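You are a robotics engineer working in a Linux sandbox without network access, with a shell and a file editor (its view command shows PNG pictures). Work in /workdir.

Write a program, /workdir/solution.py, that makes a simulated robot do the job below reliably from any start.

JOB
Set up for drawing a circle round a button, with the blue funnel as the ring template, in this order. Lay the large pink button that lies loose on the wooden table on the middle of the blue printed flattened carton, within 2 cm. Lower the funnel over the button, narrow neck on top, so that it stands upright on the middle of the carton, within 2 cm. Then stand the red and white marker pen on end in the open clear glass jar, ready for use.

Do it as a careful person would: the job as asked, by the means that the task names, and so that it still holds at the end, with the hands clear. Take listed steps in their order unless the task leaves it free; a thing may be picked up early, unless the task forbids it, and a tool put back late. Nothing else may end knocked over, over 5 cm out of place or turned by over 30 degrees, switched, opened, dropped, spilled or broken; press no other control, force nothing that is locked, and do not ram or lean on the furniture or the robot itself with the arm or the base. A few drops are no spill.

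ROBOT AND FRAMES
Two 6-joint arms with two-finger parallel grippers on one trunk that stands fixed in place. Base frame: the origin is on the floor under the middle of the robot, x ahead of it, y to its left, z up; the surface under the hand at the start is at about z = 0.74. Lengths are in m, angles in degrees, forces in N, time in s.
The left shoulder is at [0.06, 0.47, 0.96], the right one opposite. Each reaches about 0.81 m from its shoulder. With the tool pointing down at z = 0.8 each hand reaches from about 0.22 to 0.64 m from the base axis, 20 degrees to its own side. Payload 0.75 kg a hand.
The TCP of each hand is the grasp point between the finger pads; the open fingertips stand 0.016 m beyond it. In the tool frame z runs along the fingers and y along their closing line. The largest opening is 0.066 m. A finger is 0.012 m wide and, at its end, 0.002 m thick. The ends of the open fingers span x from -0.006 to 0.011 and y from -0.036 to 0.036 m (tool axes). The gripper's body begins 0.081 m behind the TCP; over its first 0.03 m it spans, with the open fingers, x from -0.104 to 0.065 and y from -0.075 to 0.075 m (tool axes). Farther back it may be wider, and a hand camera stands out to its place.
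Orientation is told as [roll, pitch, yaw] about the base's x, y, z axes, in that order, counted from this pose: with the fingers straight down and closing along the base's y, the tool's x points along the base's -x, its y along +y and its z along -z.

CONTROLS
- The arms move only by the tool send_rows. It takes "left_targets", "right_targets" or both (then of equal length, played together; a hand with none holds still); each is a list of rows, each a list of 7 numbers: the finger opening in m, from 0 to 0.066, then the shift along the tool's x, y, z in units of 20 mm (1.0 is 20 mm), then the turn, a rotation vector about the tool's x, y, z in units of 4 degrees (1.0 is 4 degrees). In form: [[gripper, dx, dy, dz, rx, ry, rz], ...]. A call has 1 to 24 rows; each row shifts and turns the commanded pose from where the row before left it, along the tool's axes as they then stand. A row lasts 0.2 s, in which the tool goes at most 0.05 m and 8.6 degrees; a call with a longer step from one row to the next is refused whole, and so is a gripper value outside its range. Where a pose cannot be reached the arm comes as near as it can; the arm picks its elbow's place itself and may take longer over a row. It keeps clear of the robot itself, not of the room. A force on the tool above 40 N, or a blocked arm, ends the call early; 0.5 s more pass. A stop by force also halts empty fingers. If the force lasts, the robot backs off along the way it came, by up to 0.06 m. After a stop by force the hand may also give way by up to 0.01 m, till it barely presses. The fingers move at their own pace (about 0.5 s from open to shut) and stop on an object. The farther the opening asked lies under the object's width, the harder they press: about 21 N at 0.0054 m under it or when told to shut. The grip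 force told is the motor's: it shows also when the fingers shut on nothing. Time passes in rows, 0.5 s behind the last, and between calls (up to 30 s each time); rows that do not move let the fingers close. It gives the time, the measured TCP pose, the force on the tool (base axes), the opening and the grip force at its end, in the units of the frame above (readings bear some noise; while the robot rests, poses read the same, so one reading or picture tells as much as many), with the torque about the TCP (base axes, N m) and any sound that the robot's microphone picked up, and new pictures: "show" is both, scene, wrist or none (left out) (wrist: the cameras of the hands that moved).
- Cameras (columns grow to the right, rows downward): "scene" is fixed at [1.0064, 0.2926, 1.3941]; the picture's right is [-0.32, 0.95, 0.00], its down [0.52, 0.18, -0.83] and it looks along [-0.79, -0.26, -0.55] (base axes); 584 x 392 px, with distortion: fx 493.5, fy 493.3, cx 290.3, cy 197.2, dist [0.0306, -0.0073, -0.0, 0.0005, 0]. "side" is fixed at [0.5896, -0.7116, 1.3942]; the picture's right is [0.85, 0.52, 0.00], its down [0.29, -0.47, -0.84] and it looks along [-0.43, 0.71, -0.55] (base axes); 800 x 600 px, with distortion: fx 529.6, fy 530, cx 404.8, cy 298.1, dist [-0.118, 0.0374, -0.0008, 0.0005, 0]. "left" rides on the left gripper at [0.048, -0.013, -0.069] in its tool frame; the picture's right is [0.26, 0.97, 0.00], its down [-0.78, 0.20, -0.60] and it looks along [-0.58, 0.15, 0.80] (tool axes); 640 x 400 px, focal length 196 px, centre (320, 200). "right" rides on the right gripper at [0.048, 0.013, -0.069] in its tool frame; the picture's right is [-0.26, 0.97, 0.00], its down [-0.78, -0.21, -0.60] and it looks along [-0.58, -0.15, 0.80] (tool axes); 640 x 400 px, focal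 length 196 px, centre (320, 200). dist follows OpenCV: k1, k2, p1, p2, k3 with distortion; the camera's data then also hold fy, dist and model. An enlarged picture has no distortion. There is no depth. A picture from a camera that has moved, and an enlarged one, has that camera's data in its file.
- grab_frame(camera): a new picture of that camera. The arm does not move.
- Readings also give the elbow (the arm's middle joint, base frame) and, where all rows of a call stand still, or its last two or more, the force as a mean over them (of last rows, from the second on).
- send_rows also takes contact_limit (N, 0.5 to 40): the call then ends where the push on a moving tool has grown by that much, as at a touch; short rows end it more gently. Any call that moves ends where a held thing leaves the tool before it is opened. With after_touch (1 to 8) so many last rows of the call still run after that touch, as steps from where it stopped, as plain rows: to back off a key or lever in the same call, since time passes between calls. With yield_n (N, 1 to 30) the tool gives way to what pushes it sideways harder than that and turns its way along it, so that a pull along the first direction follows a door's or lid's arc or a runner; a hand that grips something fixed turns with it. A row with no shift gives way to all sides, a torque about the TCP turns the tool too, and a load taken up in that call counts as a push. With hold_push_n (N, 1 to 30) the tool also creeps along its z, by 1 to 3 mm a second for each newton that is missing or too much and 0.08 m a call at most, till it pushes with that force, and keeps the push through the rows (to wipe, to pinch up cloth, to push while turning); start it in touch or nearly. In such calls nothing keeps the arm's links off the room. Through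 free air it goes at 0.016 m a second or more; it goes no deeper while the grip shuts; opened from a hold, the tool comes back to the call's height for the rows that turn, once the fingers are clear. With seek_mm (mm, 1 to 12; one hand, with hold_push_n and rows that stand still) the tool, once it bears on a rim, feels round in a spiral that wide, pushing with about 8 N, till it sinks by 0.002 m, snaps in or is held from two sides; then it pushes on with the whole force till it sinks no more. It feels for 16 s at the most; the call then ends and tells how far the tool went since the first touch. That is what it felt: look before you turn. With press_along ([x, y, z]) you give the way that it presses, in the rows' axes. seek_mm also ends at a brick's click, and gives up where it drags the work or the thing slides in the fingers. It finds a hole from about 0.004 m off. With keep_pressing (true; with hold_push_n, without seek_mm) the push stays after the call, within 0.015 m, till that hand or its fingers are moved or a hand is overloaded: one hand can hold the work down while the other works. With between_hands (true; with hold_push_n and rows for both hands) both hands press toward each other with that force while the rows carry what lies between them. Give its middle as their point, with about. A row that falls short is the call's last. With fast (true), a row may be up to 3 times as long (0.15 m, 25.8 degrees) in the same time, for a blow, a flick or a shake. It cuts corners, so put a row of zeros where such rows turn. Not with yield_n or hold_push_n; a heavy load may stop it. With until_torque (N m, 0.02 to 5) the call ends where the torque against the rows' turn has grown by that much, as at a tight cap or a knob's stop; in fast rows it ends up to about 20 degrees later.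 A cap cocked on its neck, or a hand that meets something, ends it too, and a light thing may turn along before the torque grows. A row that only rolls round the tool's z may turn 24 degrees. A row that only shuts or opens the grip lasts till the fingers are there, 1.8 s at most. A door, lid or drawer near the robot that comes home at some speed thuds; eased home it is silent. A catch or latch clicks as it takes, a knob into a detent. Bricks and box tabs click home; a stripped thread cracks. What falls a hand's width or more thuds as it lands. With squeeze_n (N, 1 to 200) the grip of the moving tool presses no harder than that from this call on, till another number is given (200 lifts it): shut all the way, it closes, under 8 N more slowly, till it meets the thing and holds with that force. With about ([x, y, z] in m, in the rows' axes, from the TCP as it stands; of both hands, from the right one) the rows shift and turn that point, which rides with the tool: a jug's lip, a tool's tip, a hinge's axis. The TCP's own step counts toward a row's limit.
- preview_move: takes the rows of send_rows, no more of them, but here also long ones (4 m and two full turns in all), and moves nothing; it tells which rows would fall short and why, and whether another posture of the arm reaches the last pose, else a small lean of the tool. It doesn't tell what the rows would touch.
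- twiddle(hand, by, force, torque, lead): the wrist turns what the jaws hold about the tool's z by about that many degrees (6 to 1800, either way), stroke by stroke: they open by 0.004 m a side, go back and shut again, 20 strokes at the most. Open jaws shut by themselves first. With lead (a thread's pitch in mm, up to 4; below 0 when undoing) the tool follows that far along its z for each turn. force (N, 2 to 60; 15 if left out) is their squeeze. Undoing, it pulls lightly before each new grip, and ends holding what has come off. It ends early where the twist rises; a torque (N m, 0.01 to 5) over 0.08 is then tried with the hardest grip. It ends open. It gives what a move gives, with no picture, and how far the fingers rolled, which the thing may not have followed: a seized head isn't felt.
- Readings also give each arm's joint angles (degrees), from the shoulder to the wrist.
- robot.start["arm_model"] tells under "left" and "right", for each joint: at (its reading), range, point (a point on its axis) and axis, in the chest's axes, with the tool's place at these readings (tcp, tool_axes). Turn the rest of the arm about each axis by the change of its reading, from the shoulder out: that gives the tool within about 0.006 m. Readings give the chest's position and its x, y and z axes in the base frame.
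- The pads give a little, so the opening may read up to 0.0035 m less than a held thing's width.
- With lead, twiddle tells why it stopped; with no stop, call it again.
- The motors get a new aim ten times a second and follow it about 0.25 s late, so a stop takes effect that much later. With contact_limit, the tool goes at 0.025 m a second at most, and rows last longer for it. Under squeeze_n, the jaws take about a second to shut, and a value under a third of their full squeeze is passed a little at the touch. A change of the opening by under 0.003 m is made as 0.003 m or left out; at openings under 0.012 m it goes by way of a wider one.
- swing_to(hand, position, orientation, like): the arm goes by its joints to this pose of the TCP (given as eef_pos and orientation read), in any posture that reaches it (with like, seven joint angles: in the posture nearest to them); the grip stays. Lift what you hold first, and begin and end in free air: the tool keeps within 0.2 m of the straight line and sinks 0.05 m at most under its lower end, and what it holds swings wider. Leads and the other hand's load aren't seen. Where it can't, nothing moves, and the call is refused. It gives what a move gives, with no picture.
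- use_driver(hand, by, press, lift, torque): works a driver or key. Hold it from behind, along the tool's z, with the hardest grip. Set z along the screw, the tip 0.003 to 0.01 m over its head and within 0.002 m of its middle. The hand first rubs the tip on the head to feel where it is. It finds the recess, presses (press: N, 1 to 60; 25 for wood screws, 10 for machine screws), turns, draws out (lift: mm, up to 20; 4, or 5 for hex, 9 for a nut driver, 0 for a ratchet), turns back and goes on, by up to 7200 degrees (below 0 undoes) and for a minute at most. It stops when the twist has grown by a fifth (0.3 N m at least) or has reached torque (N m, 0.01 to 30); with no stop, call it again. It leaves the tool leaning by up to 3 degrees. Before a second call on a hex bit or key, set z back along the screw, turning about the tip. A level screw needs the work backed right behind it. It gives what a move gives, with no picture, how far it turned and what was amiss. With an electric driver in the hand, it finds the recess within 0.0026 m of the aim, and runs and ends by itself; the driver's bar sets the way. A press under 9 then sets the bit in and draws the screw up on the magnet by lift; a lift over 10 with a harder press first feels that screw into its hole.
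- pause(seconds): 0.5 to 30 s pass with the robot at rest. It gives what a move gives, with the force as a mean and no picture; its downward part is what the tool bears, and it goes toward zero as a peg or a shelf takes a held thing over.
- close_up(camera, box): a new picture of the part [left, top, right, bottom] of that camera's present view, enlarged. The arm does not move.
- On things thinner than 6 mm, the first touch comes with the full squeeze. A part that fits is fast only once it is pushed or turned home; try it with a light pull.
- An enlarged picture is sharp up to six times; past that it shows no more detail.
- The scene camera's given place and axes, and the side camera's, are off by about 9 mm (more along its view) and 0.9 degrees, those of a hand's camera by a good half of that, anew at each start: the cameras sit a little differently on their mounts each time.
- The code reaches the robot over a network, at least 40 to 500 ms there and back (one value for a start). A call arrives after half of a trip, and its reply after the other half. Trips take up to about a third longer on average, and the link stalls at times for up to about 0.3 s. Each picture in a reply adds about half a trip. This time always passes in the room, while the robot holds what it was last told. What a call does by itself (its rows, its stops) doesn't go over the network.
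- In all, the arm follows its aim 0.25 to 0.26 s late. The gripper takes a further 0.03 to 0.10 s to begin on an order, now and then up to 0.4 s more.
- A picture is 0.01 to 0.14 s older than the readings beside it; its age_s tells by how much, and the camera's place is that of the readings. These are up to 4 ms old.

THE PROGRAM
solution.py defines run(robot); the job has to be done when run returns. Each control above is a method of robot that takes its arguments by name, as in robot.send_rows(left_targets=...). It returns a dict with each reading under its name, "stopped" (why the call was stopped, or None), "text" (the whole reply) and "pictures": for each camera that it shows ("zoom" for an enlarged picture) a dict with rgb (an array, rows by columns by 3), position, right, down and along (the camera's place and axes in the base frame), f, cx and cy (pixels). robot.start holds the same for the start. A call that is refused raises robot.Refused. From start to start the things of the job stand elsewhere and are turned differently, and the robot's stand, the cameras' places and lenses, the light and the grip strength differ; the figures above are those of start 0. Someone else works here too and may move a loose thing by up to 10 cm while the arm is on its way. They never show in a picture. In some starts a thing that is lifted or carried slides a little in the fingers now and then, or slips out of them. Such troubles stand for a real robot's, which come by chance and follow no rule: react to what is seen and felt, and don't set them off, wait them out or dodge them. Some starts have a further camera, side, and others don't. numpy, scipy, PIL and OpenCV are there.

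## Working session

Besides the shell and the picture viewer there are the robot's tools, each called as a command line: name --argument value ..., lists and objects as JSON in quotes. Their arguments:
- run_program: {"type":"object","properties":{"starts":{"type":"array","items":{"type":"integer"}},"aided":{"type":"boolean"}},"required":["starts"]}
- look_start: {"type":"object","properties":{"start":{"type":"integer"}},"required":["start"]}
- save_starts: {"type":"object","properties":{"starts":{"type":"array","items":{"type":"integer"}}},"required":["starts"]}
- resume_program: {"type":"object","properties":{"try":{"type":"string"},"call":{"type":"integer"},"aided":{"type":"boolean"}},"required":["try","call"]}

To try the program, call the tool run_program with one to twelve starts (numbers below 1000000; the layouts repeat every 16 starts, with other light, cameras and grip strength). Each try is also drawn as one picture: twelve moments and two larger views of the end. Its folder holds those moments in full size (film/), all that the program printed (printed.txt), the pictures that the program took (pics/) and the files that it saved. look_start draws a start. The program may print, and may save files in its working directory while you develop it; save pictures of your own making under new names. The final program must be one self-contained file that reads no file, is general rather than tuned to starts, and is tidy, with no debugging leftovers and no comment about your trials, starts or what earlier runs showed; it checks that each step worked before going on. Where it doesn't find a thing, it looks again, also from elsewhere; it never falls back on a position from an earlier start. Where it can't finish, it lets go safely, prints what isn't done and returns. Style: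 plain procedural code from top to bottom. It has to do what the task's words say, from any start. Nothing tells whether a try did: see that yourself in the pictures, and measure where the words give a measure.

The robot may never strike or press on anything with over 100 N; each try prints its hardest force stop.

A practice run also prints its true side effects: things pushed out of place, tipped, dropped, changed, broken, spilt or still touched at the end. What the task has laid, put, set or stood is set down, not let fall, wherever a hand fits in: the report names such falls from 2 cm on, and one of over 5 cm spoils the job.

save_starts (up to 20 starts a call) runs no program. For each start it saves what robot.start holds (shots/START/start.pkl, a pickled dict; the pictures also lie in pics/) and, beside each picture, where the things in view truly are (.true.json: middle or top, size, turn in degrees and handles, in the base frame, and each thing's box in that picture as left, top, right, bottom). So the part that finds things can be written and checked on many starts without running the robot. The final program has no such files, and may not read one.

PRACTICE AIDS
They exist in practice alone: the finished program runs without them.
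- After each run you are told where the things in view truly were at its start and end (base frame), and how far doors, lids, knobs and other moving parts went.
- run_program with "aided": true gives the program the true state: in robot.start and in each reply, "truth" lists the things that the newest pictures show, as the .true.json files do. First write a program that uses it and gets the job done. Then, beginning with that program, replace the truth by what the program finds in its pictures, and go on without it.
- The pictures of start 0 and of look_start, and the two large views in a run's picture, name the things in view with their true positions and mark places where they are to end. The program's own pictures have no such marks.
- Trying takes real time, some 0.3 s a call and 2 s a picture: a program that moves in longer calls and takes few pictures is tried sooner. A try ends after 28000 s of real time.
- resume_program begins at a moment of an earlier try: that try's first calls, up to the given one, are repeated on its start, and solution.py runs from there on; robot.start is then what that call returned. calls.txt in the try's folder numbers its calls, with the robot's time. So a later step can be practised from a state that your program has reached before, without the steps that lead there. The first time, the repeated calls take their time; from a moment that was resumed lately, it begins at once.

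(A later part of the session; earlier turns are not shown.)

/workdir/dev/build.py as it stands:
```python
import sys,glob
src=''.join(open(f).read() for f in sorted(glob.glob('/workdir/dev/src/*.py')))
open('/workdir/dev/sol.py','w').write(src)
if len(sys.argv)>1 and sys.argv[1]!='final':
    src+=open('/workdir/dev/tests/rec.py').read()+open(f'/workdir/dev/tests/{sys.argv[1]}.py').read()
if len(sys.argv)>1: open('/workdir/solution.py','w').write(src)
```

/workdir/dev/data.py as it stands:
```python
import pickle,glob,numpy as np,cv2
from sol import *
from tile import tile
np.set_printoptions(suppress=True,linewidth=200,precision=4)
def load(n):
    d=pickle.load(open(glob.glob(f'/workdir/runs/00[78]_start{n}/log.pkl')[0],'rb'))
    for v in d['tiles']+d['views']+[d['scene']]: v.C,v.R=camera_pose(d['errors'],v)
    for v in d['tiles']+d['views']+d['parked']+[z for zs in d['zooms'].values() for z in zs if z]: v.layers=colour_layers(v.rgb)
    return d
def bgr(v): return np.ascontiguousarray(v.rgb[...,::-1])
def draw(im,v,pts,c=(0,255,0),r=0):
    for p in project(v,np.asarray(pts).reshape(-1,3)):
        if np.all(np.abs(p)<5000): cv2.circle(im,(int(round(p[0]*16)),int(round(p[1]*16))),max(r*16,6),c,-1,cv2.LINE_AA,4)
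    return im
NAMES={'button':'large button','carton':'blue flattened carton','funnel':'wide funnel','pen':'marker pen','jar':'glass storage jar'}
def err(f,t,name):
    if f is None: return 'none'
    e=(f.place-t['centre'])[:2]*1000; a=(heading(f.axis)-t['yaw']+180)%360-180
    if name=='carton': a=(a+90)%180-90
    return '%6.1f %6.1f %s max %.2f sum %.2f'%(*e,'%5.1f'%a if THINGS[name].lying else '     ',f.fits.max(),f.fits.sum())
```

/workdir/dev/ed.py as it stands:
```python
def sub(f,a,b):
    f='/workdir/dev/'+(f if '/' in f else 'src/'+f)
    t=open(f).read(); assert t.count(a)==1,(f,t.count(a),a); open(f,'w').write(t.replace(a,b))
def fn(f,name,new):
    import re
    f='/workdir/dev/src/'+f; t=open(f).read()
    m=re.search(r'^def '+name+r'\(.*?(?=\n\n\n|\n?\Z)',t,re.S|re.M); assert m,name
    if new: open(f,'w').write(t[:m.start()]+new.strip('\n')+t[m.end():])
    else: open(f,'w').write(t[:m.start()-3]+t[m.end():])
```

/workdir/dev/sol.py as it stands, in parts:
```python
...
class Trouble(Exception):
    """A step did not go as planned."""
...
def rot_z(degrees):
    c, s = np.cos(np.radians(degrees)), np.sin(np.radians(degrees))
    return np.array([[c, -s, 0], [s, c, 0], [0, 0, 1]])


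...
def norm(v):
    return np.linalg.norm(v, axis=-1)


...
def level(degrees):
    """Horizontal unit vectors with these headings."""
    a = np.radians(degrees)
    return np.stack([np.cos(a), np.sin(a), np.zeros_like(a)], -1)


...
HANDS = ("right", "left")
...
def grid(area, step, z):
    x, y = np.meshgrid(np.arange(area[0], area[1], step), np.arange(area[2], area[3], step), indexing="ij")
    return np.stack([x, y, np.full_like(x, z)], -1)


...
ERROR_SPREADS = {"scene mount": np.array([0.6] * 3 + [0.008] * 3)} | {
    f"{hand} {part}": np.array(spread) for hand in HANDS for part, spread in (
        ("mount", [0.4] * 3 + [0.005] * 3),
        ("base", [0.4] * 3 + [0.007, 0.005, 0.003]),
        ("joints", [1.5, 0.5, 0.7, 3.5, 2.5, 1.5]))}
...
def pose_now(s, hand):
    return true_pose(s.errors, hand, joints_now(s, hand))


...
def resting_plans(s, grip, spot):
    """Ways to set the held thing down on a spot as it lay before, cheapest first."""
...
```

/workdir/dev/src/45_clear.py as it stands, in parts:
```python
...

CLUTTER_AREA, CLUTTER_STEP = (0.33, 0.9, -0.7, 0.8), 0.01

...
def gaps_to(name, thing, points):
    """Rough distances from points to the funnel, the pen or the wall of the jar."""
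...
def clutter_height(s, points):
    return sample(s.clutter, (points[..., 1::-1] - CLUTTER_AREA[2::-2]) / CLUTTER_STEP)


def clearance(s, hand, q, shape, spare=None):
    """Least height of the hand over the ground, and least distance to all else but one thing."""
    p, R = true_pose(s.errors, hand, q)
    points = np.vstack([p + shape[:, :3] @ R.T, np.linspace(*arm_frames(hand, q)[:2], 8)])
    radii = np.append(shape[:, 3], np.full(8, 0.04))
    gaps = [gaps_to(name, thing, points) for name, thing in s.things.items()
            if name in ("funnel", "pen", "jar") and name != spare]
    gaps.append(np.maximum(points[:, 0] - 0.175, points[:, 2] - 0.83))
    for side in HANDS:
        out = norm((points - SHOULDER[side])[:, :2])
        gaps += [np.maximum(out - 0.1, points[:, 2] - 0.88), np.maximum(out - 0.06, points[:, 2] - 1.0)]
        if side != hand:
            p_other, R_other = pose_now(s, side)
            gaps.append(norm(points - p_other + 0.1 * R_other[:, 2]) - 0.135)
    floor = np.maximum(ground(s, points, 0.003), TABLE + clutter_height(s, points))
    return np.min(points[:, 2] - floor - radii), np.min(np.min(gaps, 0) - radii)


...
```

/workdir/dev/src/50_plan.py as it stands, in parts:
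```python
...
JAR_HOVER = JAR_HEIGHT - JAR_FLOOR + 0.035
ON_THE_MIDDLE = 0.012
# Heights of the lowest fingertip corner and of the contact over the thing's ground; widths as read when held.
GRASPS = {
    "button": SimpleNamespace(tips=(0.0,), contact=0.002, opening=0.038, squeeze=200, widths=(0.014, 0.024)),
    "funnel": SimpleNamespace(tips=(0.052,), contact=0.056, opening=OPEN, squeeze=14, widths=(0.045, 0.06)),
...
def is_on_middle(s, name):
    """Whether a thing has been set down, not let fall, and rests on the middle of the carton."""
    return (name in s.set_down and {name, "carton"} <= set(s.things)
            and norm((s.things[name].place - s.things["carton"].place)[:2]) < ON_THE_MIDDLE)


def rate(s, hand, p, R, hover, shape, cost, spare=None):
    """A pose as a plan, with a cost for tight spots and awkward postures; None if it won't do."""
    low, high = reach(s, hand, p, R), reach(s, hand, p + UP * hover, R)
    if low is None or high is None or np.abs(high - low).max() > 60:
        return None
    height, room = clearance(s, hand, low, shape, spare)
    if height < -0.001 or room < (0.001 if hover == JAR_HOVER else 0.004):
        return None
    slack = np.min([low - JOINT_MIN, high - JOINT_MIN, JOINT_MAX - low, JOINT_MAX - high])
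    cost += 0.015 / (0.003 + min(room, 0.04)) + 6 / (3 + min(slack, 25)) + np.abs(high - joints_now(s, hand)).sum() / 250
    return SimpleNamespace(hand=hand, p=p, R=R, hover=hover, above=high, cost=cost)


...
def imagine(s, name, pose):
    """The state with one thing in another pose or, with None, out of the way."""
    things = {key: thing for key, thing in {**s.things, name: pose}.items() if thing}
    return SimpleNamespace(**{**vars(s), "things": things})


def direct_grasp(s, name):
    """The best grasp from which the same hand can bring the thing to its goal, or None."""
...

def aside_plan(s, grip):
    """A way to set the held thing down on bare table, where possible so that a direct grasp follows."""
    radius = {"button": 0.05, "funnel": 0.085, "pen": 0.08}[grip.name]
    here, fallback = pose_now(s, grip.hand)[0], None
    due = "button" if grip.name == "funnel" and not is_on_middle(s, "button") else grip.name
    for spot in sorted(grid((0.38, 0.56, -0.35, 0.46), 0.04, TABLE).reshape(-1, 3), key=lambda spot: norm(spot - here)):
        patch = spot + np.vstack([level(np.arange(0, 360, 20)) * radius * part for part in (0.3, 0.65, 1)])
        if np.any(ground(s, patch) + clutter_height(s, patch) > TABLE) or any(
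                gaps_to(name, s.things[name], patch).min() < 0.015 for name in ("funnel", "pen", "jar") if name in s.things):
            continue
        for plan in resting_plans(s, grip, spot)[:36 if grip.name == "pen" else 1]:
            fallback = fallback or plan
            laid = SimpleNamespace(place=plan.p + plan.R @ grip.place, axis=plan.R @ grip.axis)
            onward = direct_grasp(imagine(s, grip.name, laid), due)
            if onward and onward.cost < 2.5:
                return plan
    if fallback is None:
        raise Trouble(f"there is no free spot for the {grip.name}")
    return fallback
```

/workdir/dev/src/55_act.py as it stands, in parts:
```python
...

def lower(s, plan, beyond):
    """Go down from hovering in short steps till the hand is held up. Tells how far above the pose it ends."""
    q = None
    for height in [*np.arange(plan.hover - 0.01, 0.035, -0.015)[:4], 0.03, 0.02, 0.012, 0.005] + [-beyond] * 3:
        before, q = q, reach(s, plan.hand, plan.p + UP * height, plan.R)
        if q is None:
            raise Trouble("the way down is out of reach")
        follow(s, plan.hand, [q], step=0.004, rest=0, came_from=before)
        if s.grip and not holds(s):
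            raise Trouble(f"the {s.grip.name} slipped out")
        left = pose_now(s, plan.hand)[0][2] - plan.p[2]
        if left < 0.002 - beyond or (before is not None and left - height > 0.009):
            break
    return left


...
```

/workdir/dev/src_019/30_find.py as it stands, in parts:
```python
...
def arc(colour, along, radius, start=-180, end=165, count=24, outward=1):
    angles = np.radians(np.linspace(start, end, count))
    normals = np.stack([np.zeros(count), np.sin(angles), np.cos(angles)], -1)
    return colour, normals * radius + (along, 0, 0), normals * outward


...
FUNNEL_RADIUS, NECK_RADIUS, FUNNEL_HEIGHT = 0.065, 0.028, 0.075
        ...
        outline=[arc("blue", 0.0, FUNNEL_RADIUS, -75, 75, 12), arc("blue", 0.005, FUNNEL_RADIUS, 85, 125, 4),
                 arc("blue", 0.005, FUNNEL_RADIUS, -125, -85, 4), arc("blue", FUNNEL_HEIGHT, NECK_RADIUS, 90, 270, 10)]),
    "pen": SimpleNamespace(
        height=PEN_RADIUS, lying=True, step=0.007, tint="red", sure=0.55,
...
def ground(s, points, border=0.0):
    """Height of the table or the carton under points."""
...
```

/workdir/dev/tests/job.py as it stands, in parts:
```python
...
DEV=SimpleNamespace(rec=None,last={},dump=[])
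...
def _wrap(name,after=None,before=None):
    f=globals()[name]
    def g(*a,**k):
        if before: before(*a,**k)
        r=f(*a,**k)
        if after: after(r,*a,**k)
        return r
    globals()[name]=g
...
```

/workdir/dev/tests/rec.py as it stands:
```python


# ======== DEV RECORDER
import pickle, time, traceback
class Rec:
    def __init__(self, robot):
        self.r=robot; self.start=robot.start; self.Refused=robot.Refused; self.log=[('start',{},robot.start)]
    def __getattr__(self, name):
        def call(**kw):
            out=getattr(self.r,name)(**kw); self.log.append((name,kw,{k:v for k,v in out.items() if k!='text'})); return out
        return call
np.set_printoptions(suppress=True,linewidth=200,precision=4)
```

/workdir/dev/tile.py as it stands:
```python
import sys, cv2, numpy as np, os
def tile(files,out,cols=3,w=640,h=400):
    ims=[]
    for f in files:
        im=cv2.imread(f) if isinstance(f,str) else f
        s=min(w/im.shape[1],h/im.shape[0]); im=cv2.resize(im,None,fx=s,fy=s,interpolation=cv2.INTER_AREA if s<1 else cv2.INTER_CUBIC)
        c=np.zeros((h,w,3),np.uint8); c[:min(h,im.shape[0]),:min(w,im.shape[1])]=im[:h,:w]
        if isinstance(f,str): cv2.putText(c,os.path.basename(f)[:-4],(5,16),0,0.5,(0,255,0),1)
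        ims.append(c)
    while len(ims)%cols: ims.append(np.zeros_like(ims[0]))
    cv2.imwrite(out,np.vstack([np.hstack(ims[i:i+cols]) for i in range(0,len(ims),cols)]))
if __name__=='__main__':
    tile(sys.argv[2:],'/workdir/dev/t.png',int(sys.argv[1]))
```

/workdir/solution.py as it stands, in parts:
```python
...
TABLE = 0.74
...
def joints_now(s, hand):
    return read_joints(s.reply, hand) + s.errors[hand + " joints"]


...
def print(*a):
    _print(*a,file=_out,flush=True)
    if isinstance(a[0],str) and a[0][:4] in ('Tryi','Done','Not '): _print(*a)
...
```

```bash
cd /workdir/dev; python3 build.py final; cd ..; python3 -m pyflakes solution.py 2>&1 | head; wc -l solution.py; awk 'length>120{print FILENAME":"FNR": "length}' solution.py; python3 - <<'E'
import ast,re
src=open('/workdir/solution.py').read(); t=ast.parse(src)
names=[n.name for n in t.body if isinstance(n,(ast.FunctionDef,ast.ClassDef))]+[x.id for n in t.body if isinstance(n,ast.Assign) for tg in n.targets for x in ast.walk(tg) if isinstance(x,ast.Name)]
print([n for n in names if len(re.findall(r'\b'+n+r'\b',src))<2])
E
grep -n "open(\|pickle\|truth\|print(" solution.py
```

```text
python3.13: No module named pyflakes
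1218 solution.py
solution.py:404: 121
solution.py:768: 121
solution.py:871: 125
['camera_rays']
1200:    print("Not done: " + ("; ".join(text for text, done in steps.items() if not done) or "the last check") + ".")
1212:                print("Done." if "pen" in s.set_down else "Done, but the pen slipped into the jar.")
1217:            print(f"Trying again: {trouble}")
```

```bash
cd /workdir/dev; export OMP_NUM_THREADS=1; sed -n '404p;768p;871p' ../solution.py; cat > e1.py <<'E'
from ed import *
fn('20_camera.py','camera_rays','')
sub('30_find.py','''                 arc("blue", 0.005, FUNNEL_RADIUS, -125, -85, 4), arc("blue", FUNNEL_HEIGHT, NECK_RADIUS, 90, 270, 10)]),''','''                 arc("blue", 0.005, FUNNEL_RADIUS, -125, -85, 4),
                 arc("blue", FUNNEL_HEIGHT, NECK_RADIUS, 90, 270, 10)]),''')
sub('50_plan.py','''    cost += 0.015 / (0.003 + min(room, 0.04)) + 6 / (3 + min(slack, 25)) + np.abs(high - joints_now(s, hand)).sum() / 250
''','''    way = np.abs(high - joints_now(s, hand)).sum()
    cost += 0.015 / (0.003 + min(room, 0.04)) + 6 / (3 + min(slack, 25)) + way / 250
''')
sub('50_plan.py','''        if np.any(ground(s, patch) + clutter_height(s, patch) > TABLE) or any(
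                gaps_to(name, s.things[name], patch).min() < 0.015 for name in ("funnel", "pen", "jar") if name in s.things):
''','''        gaps = [gaps_to(name, thing, patch) for name, thing in s.things.items() if name in OBSTACLES]
        if np.any(ground(s, patch) + clutter_height(s, patch) > TABLE) or np.any(np.array(gaps) < 0.015):
''')
sub('45_clear.py','''    gaps = [gaps_to(name, thing, points) for name, thing in s.things.items()
            if name in ("funnel", "pen", "jar") and name != spare]
    gaps.append(np.maximum(points[:, 0] - 0.175, points[:, 2] - 0.83))
''','''    gaps = [gaps_to(name, thing, points) for name, thing in s.things.items() if name in OBSTACLES and name != spare]
    gaps.append(np.maximum(points[:, 0] - STAND_FRONT, points[:, 2] - STAND_TOP))
''')
sub('45_clear.py','''CLUTTER_AREA, CLUTTER_STEP =''','''OBSTACLES = ("funnel", "pen", "jar")
STAND_FRONT, STAND_TOP = 0.175, 0.83  # the plate that the arms stand on
CLUTTER_AREA, CLUTTER_STEP =''')
sub('55_act.py','''def lower(s, plan, beyond):
    """Go down from hovering in short steps till the hand is held up. Tells how far above the pose it ends."""
''','''def lower(s, plan, beyond):
    """Go down in short steps to a little beyond the pose, unless held up. Tells how far above it the hand ends."""
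''')
E
python3 e1.py; python3 build.py final; awk 'length>120{print FNR": "length}' ../solution.py; python3 sim.py | tail -1
```

```text
                 arc("blue", 0.005, FUNNEL_RADIUS, -125, -85, 4), arc("blue", FUNNEL_HEIGHT, NECK_RADIUS, 90, 270, 10)]),
    cost += 0.015 / (0.003 + min(room, 0.04)) + 6 / (3 + min(slack, 25)) + np.abs(high - joints_now(s, hand)).sum() / 250
                gaps_to(name, s.things[name], patch).min() < 0.015 for name in ("funnel", "pen", "jar") if name in s.things):
16 of 16
```

run_program --starts '[2000,2001,2002,2003,2004,2005,2006,2007,2008,2009,2010,2011]'

```text
start 2000: the program ran to its end; ended at 490 s after 274 calls; force stops 0; side effects: none; picture: runs/021_start2000/film.png
truly, at the start (base frame, m): large button middle [0.535, -0.19, 0.742], turned -97.0 degrees; blue flattened carton middle [0.429, -0.008, 0.742], turned -172.0 degrees; wide funnel middle [0.268, -0.325, 0.777], turned 14.0 degrees; marker pen middle [0.27, 0.18, 0.749], turned -74.0 degrees; glass storage jar middle [0.367, 0.356, 0.806], turned 85.0 degrees
truly, at the end (base frame, m): large button middle [0.426, -0.008, 0.745], turned -73.0 degrees; blue flattened carton middle [0.429, -0.008, 0.742], turned -172.0 degrees; wide funnel middle [0.43, -0.005, 0.781], turned 28.0 degrees; marker pen middle [0.371, 0.37, 0.812], turned 84.0 degrees; glass storage jar middle [0.367, 0.356, 0.806], turned 85.0 degrees
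Trying again: stopped in row 9 (right hand): the held thing left the tool; the commanded pose is now the measured one
Done.

start 2001: the program ran to its end; ended at 415 s after 272 calls; force stops 0; side effects: none; picture: runs/021_start2001/film.png
truly, at the start (base frame, m): large button middle [0.59, -0.127, 0.742], turned 8.0 degrees; blue flattened carton middle [0.321, 0.015, 0.742], turned 35.0 degrees; wide funnel middle [0.264, -0.257, 0.777], turned -43.0 degrees; marker pen middle [0.259, 0.238, 0.749], turned 117.0 degrees; glass storage jar middle [0.365, 0.242, 0.806], turned -21.0 degrees
truly, at the end (base frame, m): large button middle [0.32, 0.014, 0.745], turned 37.0 degrees; blue flattened carton middle [0.321, 0.013, 0.742], turned 34.0 degrees; wide funnel middle [0.321, 0.013, 0.781], turned -23.0 degrees; marker pen middle [0.368, 0.228, 0.812], turned -56.0 degrees; glass storage jar middle [0.365, 0.242, 0.806], turned -21.0 degrees
Done.

start 2002: the program ran to its end; ended at 392 s after 221 calls; force stops 0; side effects: none; picture: runs/021_start2002/film.png
truly, at the start (base frame, m): large button middle [0.606, -0.117, 0.742], turned -159.0 degrees; blue flattened carton middle [0.383, 0.033, 0.742], turned 174.0 degrees; wide funnel middle [0.313, -0.257, 0.777], turned -166.0 degrees; marker pen middle [0.329, 0.271, 0.749], turned 92.0 degrees; glass storage jar middle [0.499, 0.233, 0.806], turned 93.0 degrees; bag of safety pins middle [0.606, 0.155, 0.747], turned 90.0 degrees; bag of white labels middle [0.629, 0.162, 0.751], turned 90.0 degrees; bag of olive buttons middle [0.682, 0.221, 0.747], turned 90.0 degrees
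truly, at the end (base frame, m): large button middle [0.381, 0.03, 0.745], turned -136.0 degrees; blue flattened carton middle [0.382, 0.032, 0.742], turned 174.0 degrees; wide funnel middle [0.381, 0.034, 0.781], turned -155.0 degrees; marker pen middle [0.501, 0.224, 0.812], turned -121.0 degrees; glass storage jar middle [0.499, 0.233, 0.806], turned 93.0 degrees
Done.

start 2003: the program ran to its end; ended at 467 s after 281 calls; force stops 0; side effects: none; picture: runs/021_start2003/film.png
truly, at the start (base frame, m): large button middle [0.644, -0.219, 0.742], turned 20.0 degrees; blue flattened carton middle [0.544, -0.028, 0.742], turned 13.0 degrees; wide funnel middle [0.534, -0.333, 0.777], turned 137.0 degrees; marker pen middle [0.487, 0.187, 0.749], turned -66.0 degrees; glass storage jar middle [0.477, 0.324, 0.806], turned -15.0 degrees
truly, at the end (base frame, m): large button middle [0.544, -0.024, 0.745], turned 44.0 degrees; blue flattened carton middle [0.544, -0.028, 0.742], turned 13.0 degrees; wide funnel middle [0.542, -0.026, 0.781], turned 169.0 degrees; marker pen middle [0.473, 0.314, 0.812], turned -63.0 degrees; glass storage jar middle [0.477, 0.324, 0.806], turned -15.0 degrees
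Done.

start 2004: the program ran to its end; ended at 411 s after 279 calls; force stops 0; side effects: none; picture: runs/021_start2004/film.png
truly, at the start (base frame, m): large button middle [0.537, -0.011, 0.742], turned 56.0 degrees; blue flattened carton middle [0.336, 0.115, 0.742], turned -105.0 degrees; wide funnel middle [0.294, -0.25, 0.777], turned -67.0 degrees; marker pen middle [0.295, 0.44, 0.749], turned 2.0 degrees; glass storage jar middle [0.509, 0.39, 0.806], turned 7.0 degrees; bag of safety pins middle [0.606, 0.255, 0.747], turned 90.0 degrees
truly, at the end (base frame, m): large button middle [0.335, 0.114, 0.745], turned 81.0 degrees; blue flattened carton middle [0.336, 0.115, 0.742], turned -105.0 degrees; wide funnel middle [0.338, 0.114, 0.781], turned 42.0 degrees; marker pen middle [0.51, 0.407, 0.812], turned 169.0 degrees; glass storage jar middle [0.509, 0.39, 0.806], turned 7.0 degrees
Done.

start 2005: the program ran to its end; ended at 555 s after 341 calls; force stops 0; side effects: none; picture: runs/021_start2005/film.png
truly, at the start (base frame, m): large button middle [0.609, -0.109, 0.742], turned -2.0 degrees; blue flattened carton middle [0.361, 0.104, 0.742], turned 171.0 degrees; wide funnel middle [0.451, -0.14, 0.777], turned -29.0 degrees; marker pen middle [0.344, 0.402, 0.749], turned -76.0 degrees; glass storage jar middle [0.489, 0.309, 0.806], turned 178.0 degrees; bag of safety pins middle [0.656, 0.205, 0.747], turned 90.0 degrees; bag of white labels middle [0.679, 0.212, 0.751], turned 90.0 degrees; bag of olive buttons middle [0.732, 0.271, 0.747], turned 90.0 degrees
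truly, at the end (base frame, m): large button middle [0.361, 0.102, 0.745], turned 22.0 degrees; blue flattened carton middle [0.361, 0.104, 0.742], turned 171.0 degrees; wide funnel middle [0.358, 0.106, 0.781], turned -5.0 degrees; marker pen middle [0.487, 0.299, 0.812], turned 44.0 degrees; glass storage jar middle [0.489, 0.309, 0.806], turned 178.0 degrees
Trying again: stopped in row 6 (left hand): the held thing left the tool; the commanded pose is now the measured one
Trying again: stopped in row 6 (left hand): the held thing left the tool; the commanded pose is now the measured one
Done.

start 2006: the program ran to its end; ended at 375 s after 248 calls; force stops 0; side effects: none; picture: runs/021_start2006/film.png
truly, at the start (base frame, m): large button middle [0.585, -0.118, 0.742], turned 86.0 degrees; blue flattened carton middle [0.309, -0.008, 0.742], turned -118.0 degrees; wide funnel middle [0.341, -0.304, 0.777], turned -167.0 degrees; marker pen middle [0.336, 0.231, 0.749], turned 164.0 degrees; glass storage jar middle [0.472, 0.328, 0.806], turned -37.0 degrees; bag of safety pins middle [0.606, 0.205, 0.747], turned 90.0 degrees; bag of white labels middle [0.629, 0.212, 0.751], turned 90.0 degrees; bag of black cord ends middle [0.665, 0.121, 0.747], turned 90.0 degrees; bag of olive buttons middle [0.682, 0.271, 0.747], turned 90.0 degrees
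truly, at the end (base frame, m): large button middle [0.312, -0.006, 0.745], turned 116.0 degrees; blue flattened carton middle [0.309, -0.008, 0.742], turned -118.0 degrees; wide funnel middle [0.31, -0.007, 0.781], turned -120.0 degrees; marker pen middle [0.473, 0.345, 0.811], turned -65.0 degrees; glass storage jar middle [0.472, 0.328, 0.806], turned -37.0 degrees
Done.

start 2007: the program ran to its end; ended at 419 s after 264 calls; force stops 0; side effects: none; picture: runs/021_start2007/film.png
truly, at the start (base frame, m): large button middle [0.588, -0.109, 0.742], turned -151.0 degrees; blue flattened carton middle [0.401, 0.04, 0.742], turned -104.0 degrees; wide funnel middle [0.41, -0.249, 0.777], turned 23.0 degrees; marker pen middle [0.313, 0.282, 0.749], turned 25.0 degrees; glass storage jar middle [0.526, 0.291, 0.806], turned -83.0 degrees; bag of safety pins middle [0.606, 0.155, 0.747], turned 90.0 degrees; bag of white labels middle [0.629, 0.162, 0.751], turned 90.0 degrees; bag of olive buttons middle [0.682, 0.221, 0.747], turned 90.0 degrees
truly, at the end (base frame, m): large button middle [0.399, 0.036, 0.745], turned -131.0 degrees; blue flattened carton middle [0.4, 0.039, 0.742], turned -104.0 degrees; wide funnel middle [0.401, 0.038, 0.781], turned 43.0 degrees; marker pen middle [0.535, 0.284, 0.812], turned -24.0 degrees; glass storage jar middle [0.526, 0.291, 0.806], turned -83.0 degrees
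Done.

start 2008: the program ran to its end; ended at 656 s after 379 calls; force stops 0; side effects: none; picture: runs/021_start2008/film.png
truly, at the start (base frame, m): large button middle [0.584, -0.059, 0.742], turned 27.0 degrees; blue flattened carton middle [0.355, 0.089, 0.742], turned -147.0 degrees; wide funnel middle [0.297, -0.169, 0.777], turned 102.0 degrees; marker pen middle [0.307, 0.459, 0.749], turned -51.0 degrees; glass storage jar middle [0.484, 0.284, 0.806], turned -102.0 degrees
truly, at the end (base frame, m): large button middle [0.351, 0.089, 0.745], turned 46.0 degrees; blue flattened carton middle [0.355, 0.089, 0.742], turned -147.0 degrees; wide funnel middle [0.357, 0.09, 0.781], turned -150.0 degrees; marker pen middle [0.485, 0.276, 0.812], turned 7.0 degrees; glass storage jar middle [0.484, 0.284, 0.806], turned -102.0 degrees
Trying again: stopped in row 8 (right hand): the held thing left the tool; the commanded pose is now the measured one
Trying again: stopped in row 6 (right hand): the held thing left the tool; the commanded pose is now the measured one
Done.

start 2009: the program ran to its end; ended at 356 s after 225 calls; force stops 0; side effects: none; picture: runs/021_start2009/film.png
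truly, at the start (base frame, m): large button middle [0.579, -0.198, 0.742], turned -4.0 degrees; blue flattened carton middle [0.394, -0.043, 0.742], turned -169.0 degrees; wide funnel middle [0.422, -0.323, 0.777], turned 69.0 degrees; marker pen middle [0.365, 0.208, 0.749], turned 0.0 degrees; glass storage jar middle [0.396, 0.283, 0.806], turned -162.0 degrees; bag of safety pins middle [0.656, 0.155, 0.747], turned 90.0 degrees
truly, at the end (base frame, m): large button middle [0.393, -0.045, 0.745], turned 29.0 degrees; blue flattened carton middle [0.394, -0.043, 0.742], turned -169.0 degrees; wide funnel middle [0.395, -0.041, 0.781], turned 92.0 degrees; marker pen middle [0.402, 0.295, 0.812], turned 62.0 degrees; glass storage jar middle [0.396, 0.283, 0.806], turned -162.0 degrees
Done.

start 2010: the program ran to its end; ended at 336 s after 175 calls; force stops 0; side effects: none; picture: runs/021_start2010/film.png
truly, at the start (base frame, m): large button middle [0.547, -0.152, 0.742], turned -159.0 degrees; blue flattened carton middle [0.33, 0.059, 0.742], turned 171.0 degrees; wide funnel middle [0.342, -0.23, 0.777], turned -126.0 degrees; marker pen middle [0.266, 0.403, 0.749], turned 155.0 degrees; glass storage jar middle [0.425, 0.324, 0.806], turned 65.0 degrees
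truly, at the end (base frame, m): large button middle [0.33, 0.057, 0.745], turned -129.0 degrees; blue flattened carton middle [0.33, 0.059, 0.742], turned 171.0 degrees; wide funnel middle [0.329, 0.058, 0.781], turned -101.0 degrees; marker pen middle [0.27, 0.404, 0.749], turned 155.0 degrees; glass storage jar middle [0.425, 0.324, 0.806], turned 65.0 degrees; large button middle [0.309, 0.763, 0.753], turned 136.0 degrees; large button middle [0.258, 0.77, 0.746], turned 157.0 degrees; large button middle [0.271, 0.785, 0.753], turned 153.0 degrees; large button middle [0.291, 0.785, 0.749], turned 161.0 degrees; sorting tray middle [0.29, 0.795, 0.752], turned 90.0 degrees; large button middle [0.293, 0.799, 0.753], turned 133.0 degrees; large button middle [0.255, 0.806, 0.753], turned 91.0 degrees; large button middle [0.251, 0.808, 0.746], turned 161.0 degrees; large button middle [0.287, 0.815, 0.749], turned 112.0 degrees; bag of safety pins middle [0.606, 0.156, 0.747], turned 90.0 degrees; large button middle [0.328, 0.83, 0.75], turned 128.0 degrees
Trying again: there is no free spot for the pen
Trying again: there is no free spot for the pen
Trying again: there is no free spot for the pen
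Trying again: there is no free spot for the pen
Trying again: there is no free spot for the pen
Trying again: there is no free spot for the pen
Trying again: there is no free spot for the pen
Trying again: there is no free spot for the pen
Trying again: there is no free spot for the pen
Trying again: there is no free spot for the pen
Trying again: there is no free spot for the pen
Trying again: there is no free spot for the pen
Not done: the pen is not in the jar.

start 2011: the program ran to its end; ended at 415 s after 221 calls; force stops 0; side effects: none; picture: runs/021_start2011/film.png
truly, at the start (base frame, m): large button middle [0.561, -0.066, 0.742], turned -133.0 degrees; blue flattened carton middle [0.371, 0.09, 0.742], turned 18.0 degrees; wide funnel middle [0.423, -0.157, 0.777], turned -123.0 degrees; marker pen middle [0.374, 0.299, 0.749], turned 17.0 degrees; glass storage jar middle [0.533, 0.327, 0.806], turned -165.0 degrees
truly, at the end (base frame, m): large button middle [0.369, 0.091, 0.745], turned -112.0 degrees; blue flattened carton middle [0.369, 0.091, 0.742], turned 17.0 degrees; wide funnel middle [0.367, 0.091, 0.781], turned -97.0 degrees; marker pen middle [0.538, 0.314, 0.812], turned -91.0 degrees; glass storage jar middle [0.533, 0.327, 0.806], turned -165.0 degrees
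Done.
```

View /workdir/runs/021_start2010/film.png

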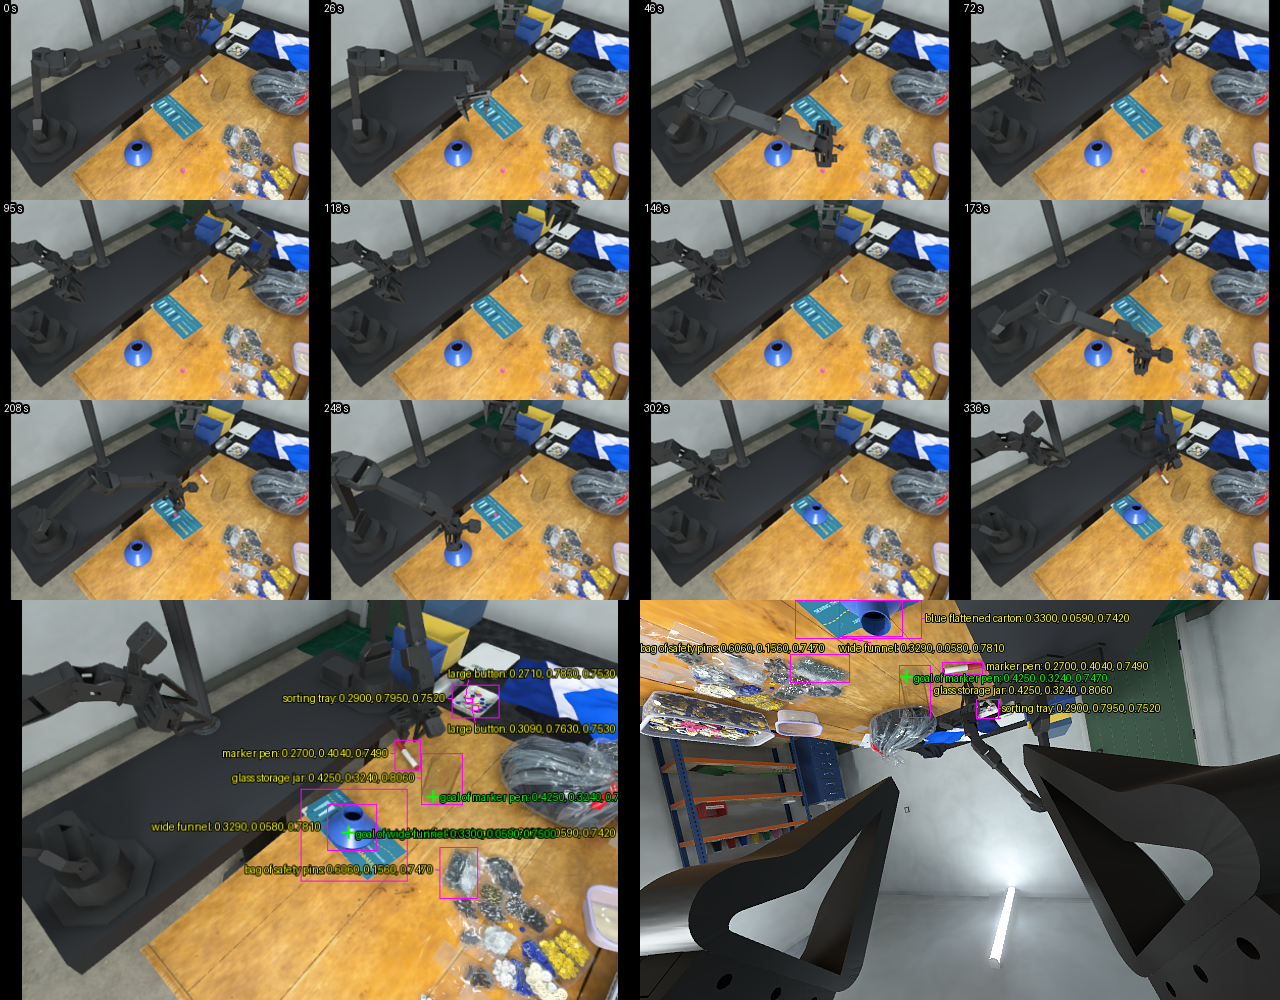

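```bash
cd /workdir; cp solution.py dev/final_021.py; cd dev; cat >> tests/job.py <<'E'
def _dump_state(s,g):
    DEV.dump.append(dict(things=dict(s.things),grip=g,errors=dict(s.errors),clutter=s.clutter,set_down=set(s.set_down),reply={k:v for k,v in s.reply.items() if k!='pictures'}))
    pickle.dump(DEV.dump[:3],open('aside.pkl','wb'))
_wrap('aside_plan',before=_dump_state)
E
python3 build.py job
```

```text
(no output)
```

run_program --starts '[2010]' --aided true

```text
start 2010: the program ran to its end; ended at 344 s after 182 calls; force stops 0; side effects: none; picture: runs/022_start2010/film.png
truly, at the start (base frame, m): large button middle [0.547, -0.152, 0.742], turned -159.0 degrees; blue flattened carton middle [0.33, 0.059, 0.742], turned 171.0 degrees; wide funnel middle [0.342, -0.23, 0.777], turned -126.0 degrees; marker pen middle [0.266, 0.403, 0.749], turned 155.0 degrees; glass storage jar middle [0.425, 0.324, 0.806], turned 65.0 degrees
truly, at the end (base frame, m): large button middle [0.331, 0.059, 0.745], turned -128.0 degrees; blue flattened carton middle [0.33, 0.059, 0.742], turned 171.0 degrees; wide funnel middle [0.329, 0.06, 0.781], turned -115.0 degrees; marker pen middle [0.27, 0.404, 0.749], turned 155.0 degrees; glass storage jar middle [0.425, 0.324, 0.806], turned 65.0 degrees; large button middle [0.309, 0.763, 0.753], turned 136.0 degrees; large button middle [0.258, 0.77, 0.746], turned 157.0 degrees; large button middle [0.271, 0.785, 0.753], turned 153.0 degrees; button middle [0.311, 0.788, 0.749], turned 99.0 degrees; sorting tray middle [0.29, 0.795, 0.752], turned 90.0 degrees; large button middle [0.293, 0.799, 0.753], turned 133.0 degrees; large button middle [0.255, 0.806, 0.753], turned 91.0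 degrees; large button middle [0.251, 0.808, 0.746], turned 161.0 degrees; large button middle [0.287, 0.815, 0.749], turned 112.0 degrees; bag of safety pins middle [0.606, 0.156, 0.747], turned 90.0 degrees; large button middle [0.328, 0.83, 0.75], turned 128.0 degrees
Trying again: there is no free spot for the pen
Trying again: there is no free spot for the pen
Trying again: there is no free spot for the pen
Trying again: there is no free spot for the pen
Trying again: there is no free spot for the pen
Trying again: there is no free spot for the pen
Trying again: there is no free spot for the pen
Trying again: there is no free spot for the pen
Trying again: there is no free spot for the pen
Trying again: there is no free spot for the pen
Trying again: there is no free spot for the pen
Trying again: there is no free spot for the pen
Not done: the pen is not in the jar.
```

```bash
cd /workdir/dev; export OMP_NUM_THREADS=1; cat > g8.py <<'E'
from data import *
import sol
D=pickle.load(open('../runs/022_start2010/aside.pkl','rb'))[0]
s=SimpleNamespace(**D); g=s.grip
print(g, joints_now(s,'left').round(), {k:t.place[:2].round(3) for k,t in s.things.items()})
G=grid((0.30, 0.62, -0.35, 0.54), 0.04, TABLE)
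print('y',G[0,:,1].round(2))
for row in G:
    o=''
    for spot in row:
        patch = spot + np.vstack([level(np.arange(0, 360, 20)) * .08 * part for part in (0.3, 0.65, 1)])
        gaps = [gaps_to(name, thing, patch) for name, thing in s.things.items() if name in OBSTACLES]
        o+= ' C' if np.any(ground(s,patch)>TABLE) else ' g' if np.any(np.array(gaps)<.015) else ' c' if np.any(clutter_height(s,patch)>0) else '%2d'%len(resting_plans(s,g,spot))
    print('%.2f'%row[0,0],o)
for i in range(0,30,2): print('%.2f'%(.33+i*.01),''.join('.123456789ABC'[int(round(h/.02))] for h in s.clutter[i,30:140:2]))
E
python3 g8.py
```

```text
namespace(name='pen', hand='left', place=array([0.0018, 0.    , 0.0077]), axis=array([ 1.,  0., -0.])) [ 17.   4. 148.  -0.  29.  -8.] {'carton': array([0.328, 0.062]), 'jar': array([0.425, 0.328]), 'button': array([0.332, 0.063]), 'funnel': array([0.329, 0.064])}
y [-0.35 -0.31 -0.27 -0.23 -0.19 -0.15 -0.11 -0.07 -0.03  0.01  0.05  0.09  0.13  0.17  0.21  0.25  0.29  0.33  0.37  0.41  0.45  0.49  0.53]
0.30  0 0 0 0 0 0 0 C C C C C C C C28 g g g28343434
0.34  0 0 0 0 0 0 0 C C C C C C C C g g g g g283434
0.38  0 0 0 0 0 0 0 C C C C C C C g g g g g g g3233
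0.42  0 0 0 0 0 0 0 C C C C C C C g g g g g g g2626
0.46  0 0 0 0 0 0 0 C C C C C C C g g g g g g g c c
0.50  0 0 0 0 0 0 0 C C C C C C C c g g g g g c c c
0.54  0 0 0 0 0 0 0 0 0 C C C C c c c g g g c c c c
0.58  0 0 0 0 0 0 0 0 0 c c c c c c c c3124 c c c c
0.33 .......................................................
0.35 .......................................................
0.37 .......................................................
0.39 .......................................................
0.41 .......................................................
0.43 .......................................................
0.45 .......................................................
0.47 .......................................................
0.49 .......................................................
0.51 ................................................4AAA..A
0.53 ................................................AAAAAAA
0.55 ..............................................AAAAAAAAA
0.57 ............................221..............AAAAAAAAAA
0.59 .........................2333221............2AAAAAAAAAA
0.61 .........................2443321............AAAAAAAAAAA
```

```bash
cd /workdir/dev; export OMP_NUM_THREADS=1; cat > e1.py <<'E'
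from ed import *
fn('50_plan.py','aside_plan','''
def aside_plan(s, grip):
    """A way to set the held thing down on bare table, where possible so that an easy grasp follows."""
    due = "button" if grip.name == "funnel" and not is_on_middle(s, "button") else grip.name
    radius = 0.085 if grip.name == "funnel" else 0.05
    here = pose_now(s, grip.hand)[0]
    best, least = None, np.inf
    for spot in sorted(grid(ASIDE_AREA, 0.04, TABLE).reshape(-1, 3), key=lambda spot: norm(spot - here)):
        patch = spot + np.vstack([level(np.arange(0, 360, 20)) * radius * part for part in (0.3, 0.65, 1)])
        gaps = [gaps_to(name, thing, patch) for name, thing in s.things.items() if name in OBSTACLES]
        if np.any(ground(s, patch) + clutter_height(s, patch) > TABLE) or np.any(np.array(gaps) < 0.015):
            continue
        for plan in resting_plans(s, grip, spot)[:36 if grip.name == "pen" else 1]:
            laid = SimpleNamespace(place=plan.p + plan.R @ grip.place, axis=plan.R @ grip.axis)
            onward = direct_grasp(imagine(s, grip.name, laid), due)
            cost = plan.cost + (onward.cost if onward else 100)
            if cost < EASY:
                return plan
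            if cost < least:
                best, least = plan, cost
    if best is None:
        raise Trouble(f"there is no free spot for the {grip.name}")
    return best
''')
sub('50_plan.py','''ON_THE_MIDDLE = 0.012
''','''ON_THE_MIDDLE = 0.012
ASIDE_AREA = (0.3, 0.6, -0.35, 0.5)
EASY = 4.0  # the cost of a placing and a grasp with room to spare
''')
E
python3 e1.py; python3 build.py; cat > sim4.py <<'E'
"""all things jittered, arm errors drawn at random"""
from sim import *
import sim
def jitter(s,name,rng,edge):
    common=np.append(rng.normal(0,.005,2),0)
    for t in s.things.values():
        t.place=t.place+common+np.append(rng.normal(0,.002,2),0); t.axis=rot_z(rng.normal(0,1))@t.axis
    for h in HANDS: s.errors[h+' base']=rng.normal(0,1,6)*ERROR_SPREADS[h+' base']
sim.shuffle=jitter
from multiprocessing import Pool
with Pool(2) as P: R=P.starmap(dry,[(n,'pen',k*100+n) for k in range(int(sys.argv[1])) for n in range(16,32)],1)
for ok,t in R:
    if not ok or t.count('top')>4 or int(t.split()[4][:-1])>25: print(t[:260])
print(sum(ok for ok,t in R),'of',len(R))
E
python3 sim.py | cut -c1-130; python3 - <<'E'
from data import *
import time
s=SimpleNamespace(**pickle.load(open('../runs/022_start2010/aside.pkl','rb'))[0]); t=time.time(); p=aside_plan(s,s.grip); print(p.p,p.cost,time.time()-t)
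E
```

```text
 0          0 ok   10s bR(top 4 x 42 n 16) fR(top 4 x 26 n 42) pL(top 29 x 26 n 64)cap
 1          0 ok   12s bR(top 4 x 33 n 20) fR(top 4 x 27 n 34) pL(top 7 x 27 n 61) pL(top 27 x 30 n 67)cap
 2          0 ok   7s bR(top 4 x 39 n 18) fR(top 4 x 32 n 39) pL(top 29 x 34 n 50)cap
 3          0 ok   8s bR(top 4 x 54 n 16) fR(top 4 x 53 n 31) pL(top 4 x 48 n 30) pL(top 27 x 46 n 61)cap
 4          0 ok   8s bR(top 4 x 34 n 16) fR(top 4 x 29 n 46) pL(top 4 x 30 n 15) pL(top 27 x 30 n 60)cap
 5          0 ok   5s bR(top 6 x 36 n 22) fR(top 4 x 36 n 27) pL(top 32 x 34 n 51)plug
 6          0 ok   6s bR(top 4 x 31 n 23) fR(top 4 x 31 n 28) pL(top 26 x 34 n 55)plug
 7          0 ok   9s bR(top 4 x 40 n 17) fR(top 4 x 40 n 32) pL(top 4 x 30 n 11) pL(top 27 x 30 n 60)cap
 8          0 ok   9s bR(top 4 x 36 n 17) fR(top 4 x 29 n 36) pL(top 4 x 30 n 15) pL(top 27 x 30 n 58)cap
 9          0 ok   6s bR(top 4 x 40 n 18) fR(top 4 x 40 n 26) pL(top 27 x 35 n 56)cap
10          0 ok   12s bR(top 4 x 33 n 20) fR(top 4 x 33 n 34) pL(top 7 x 27 n 35) pL(top 29 x 30 n 53)cap
11          0 ok   4s bR(top 4 x 37 n 17) fR(top 4 x 37 n 31) pL(top 30 x 38 n 59)plug
12          0 ok   6s bR(top 4 x 32 n 21) fR(top 4 x 32 n 31) pL(top 27 x 37 n 46)plug
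13          0 ok   6s bR(top 4 x 36 n 18) fR(top 4 x 36 n 27) pL(top 4 x 34 n 20) pL(top 26 x 34 n 58)plug
14          0 ok   10s bR(top 4 x 46 n 17) fR(top 4 x 46 n 31) pL(top 4 x 30 n 40) pL(top 27 x 30 n 61)cap
15          0 ok   8s bR(top 4 x 39 n 18) fR(top 4 x 34 n 35) pL(top 29 x 40 n 57)cap
16 of 16
[0.3003 0.4082 0.7567] 1.4255120152388168 0.4090876579284668
```

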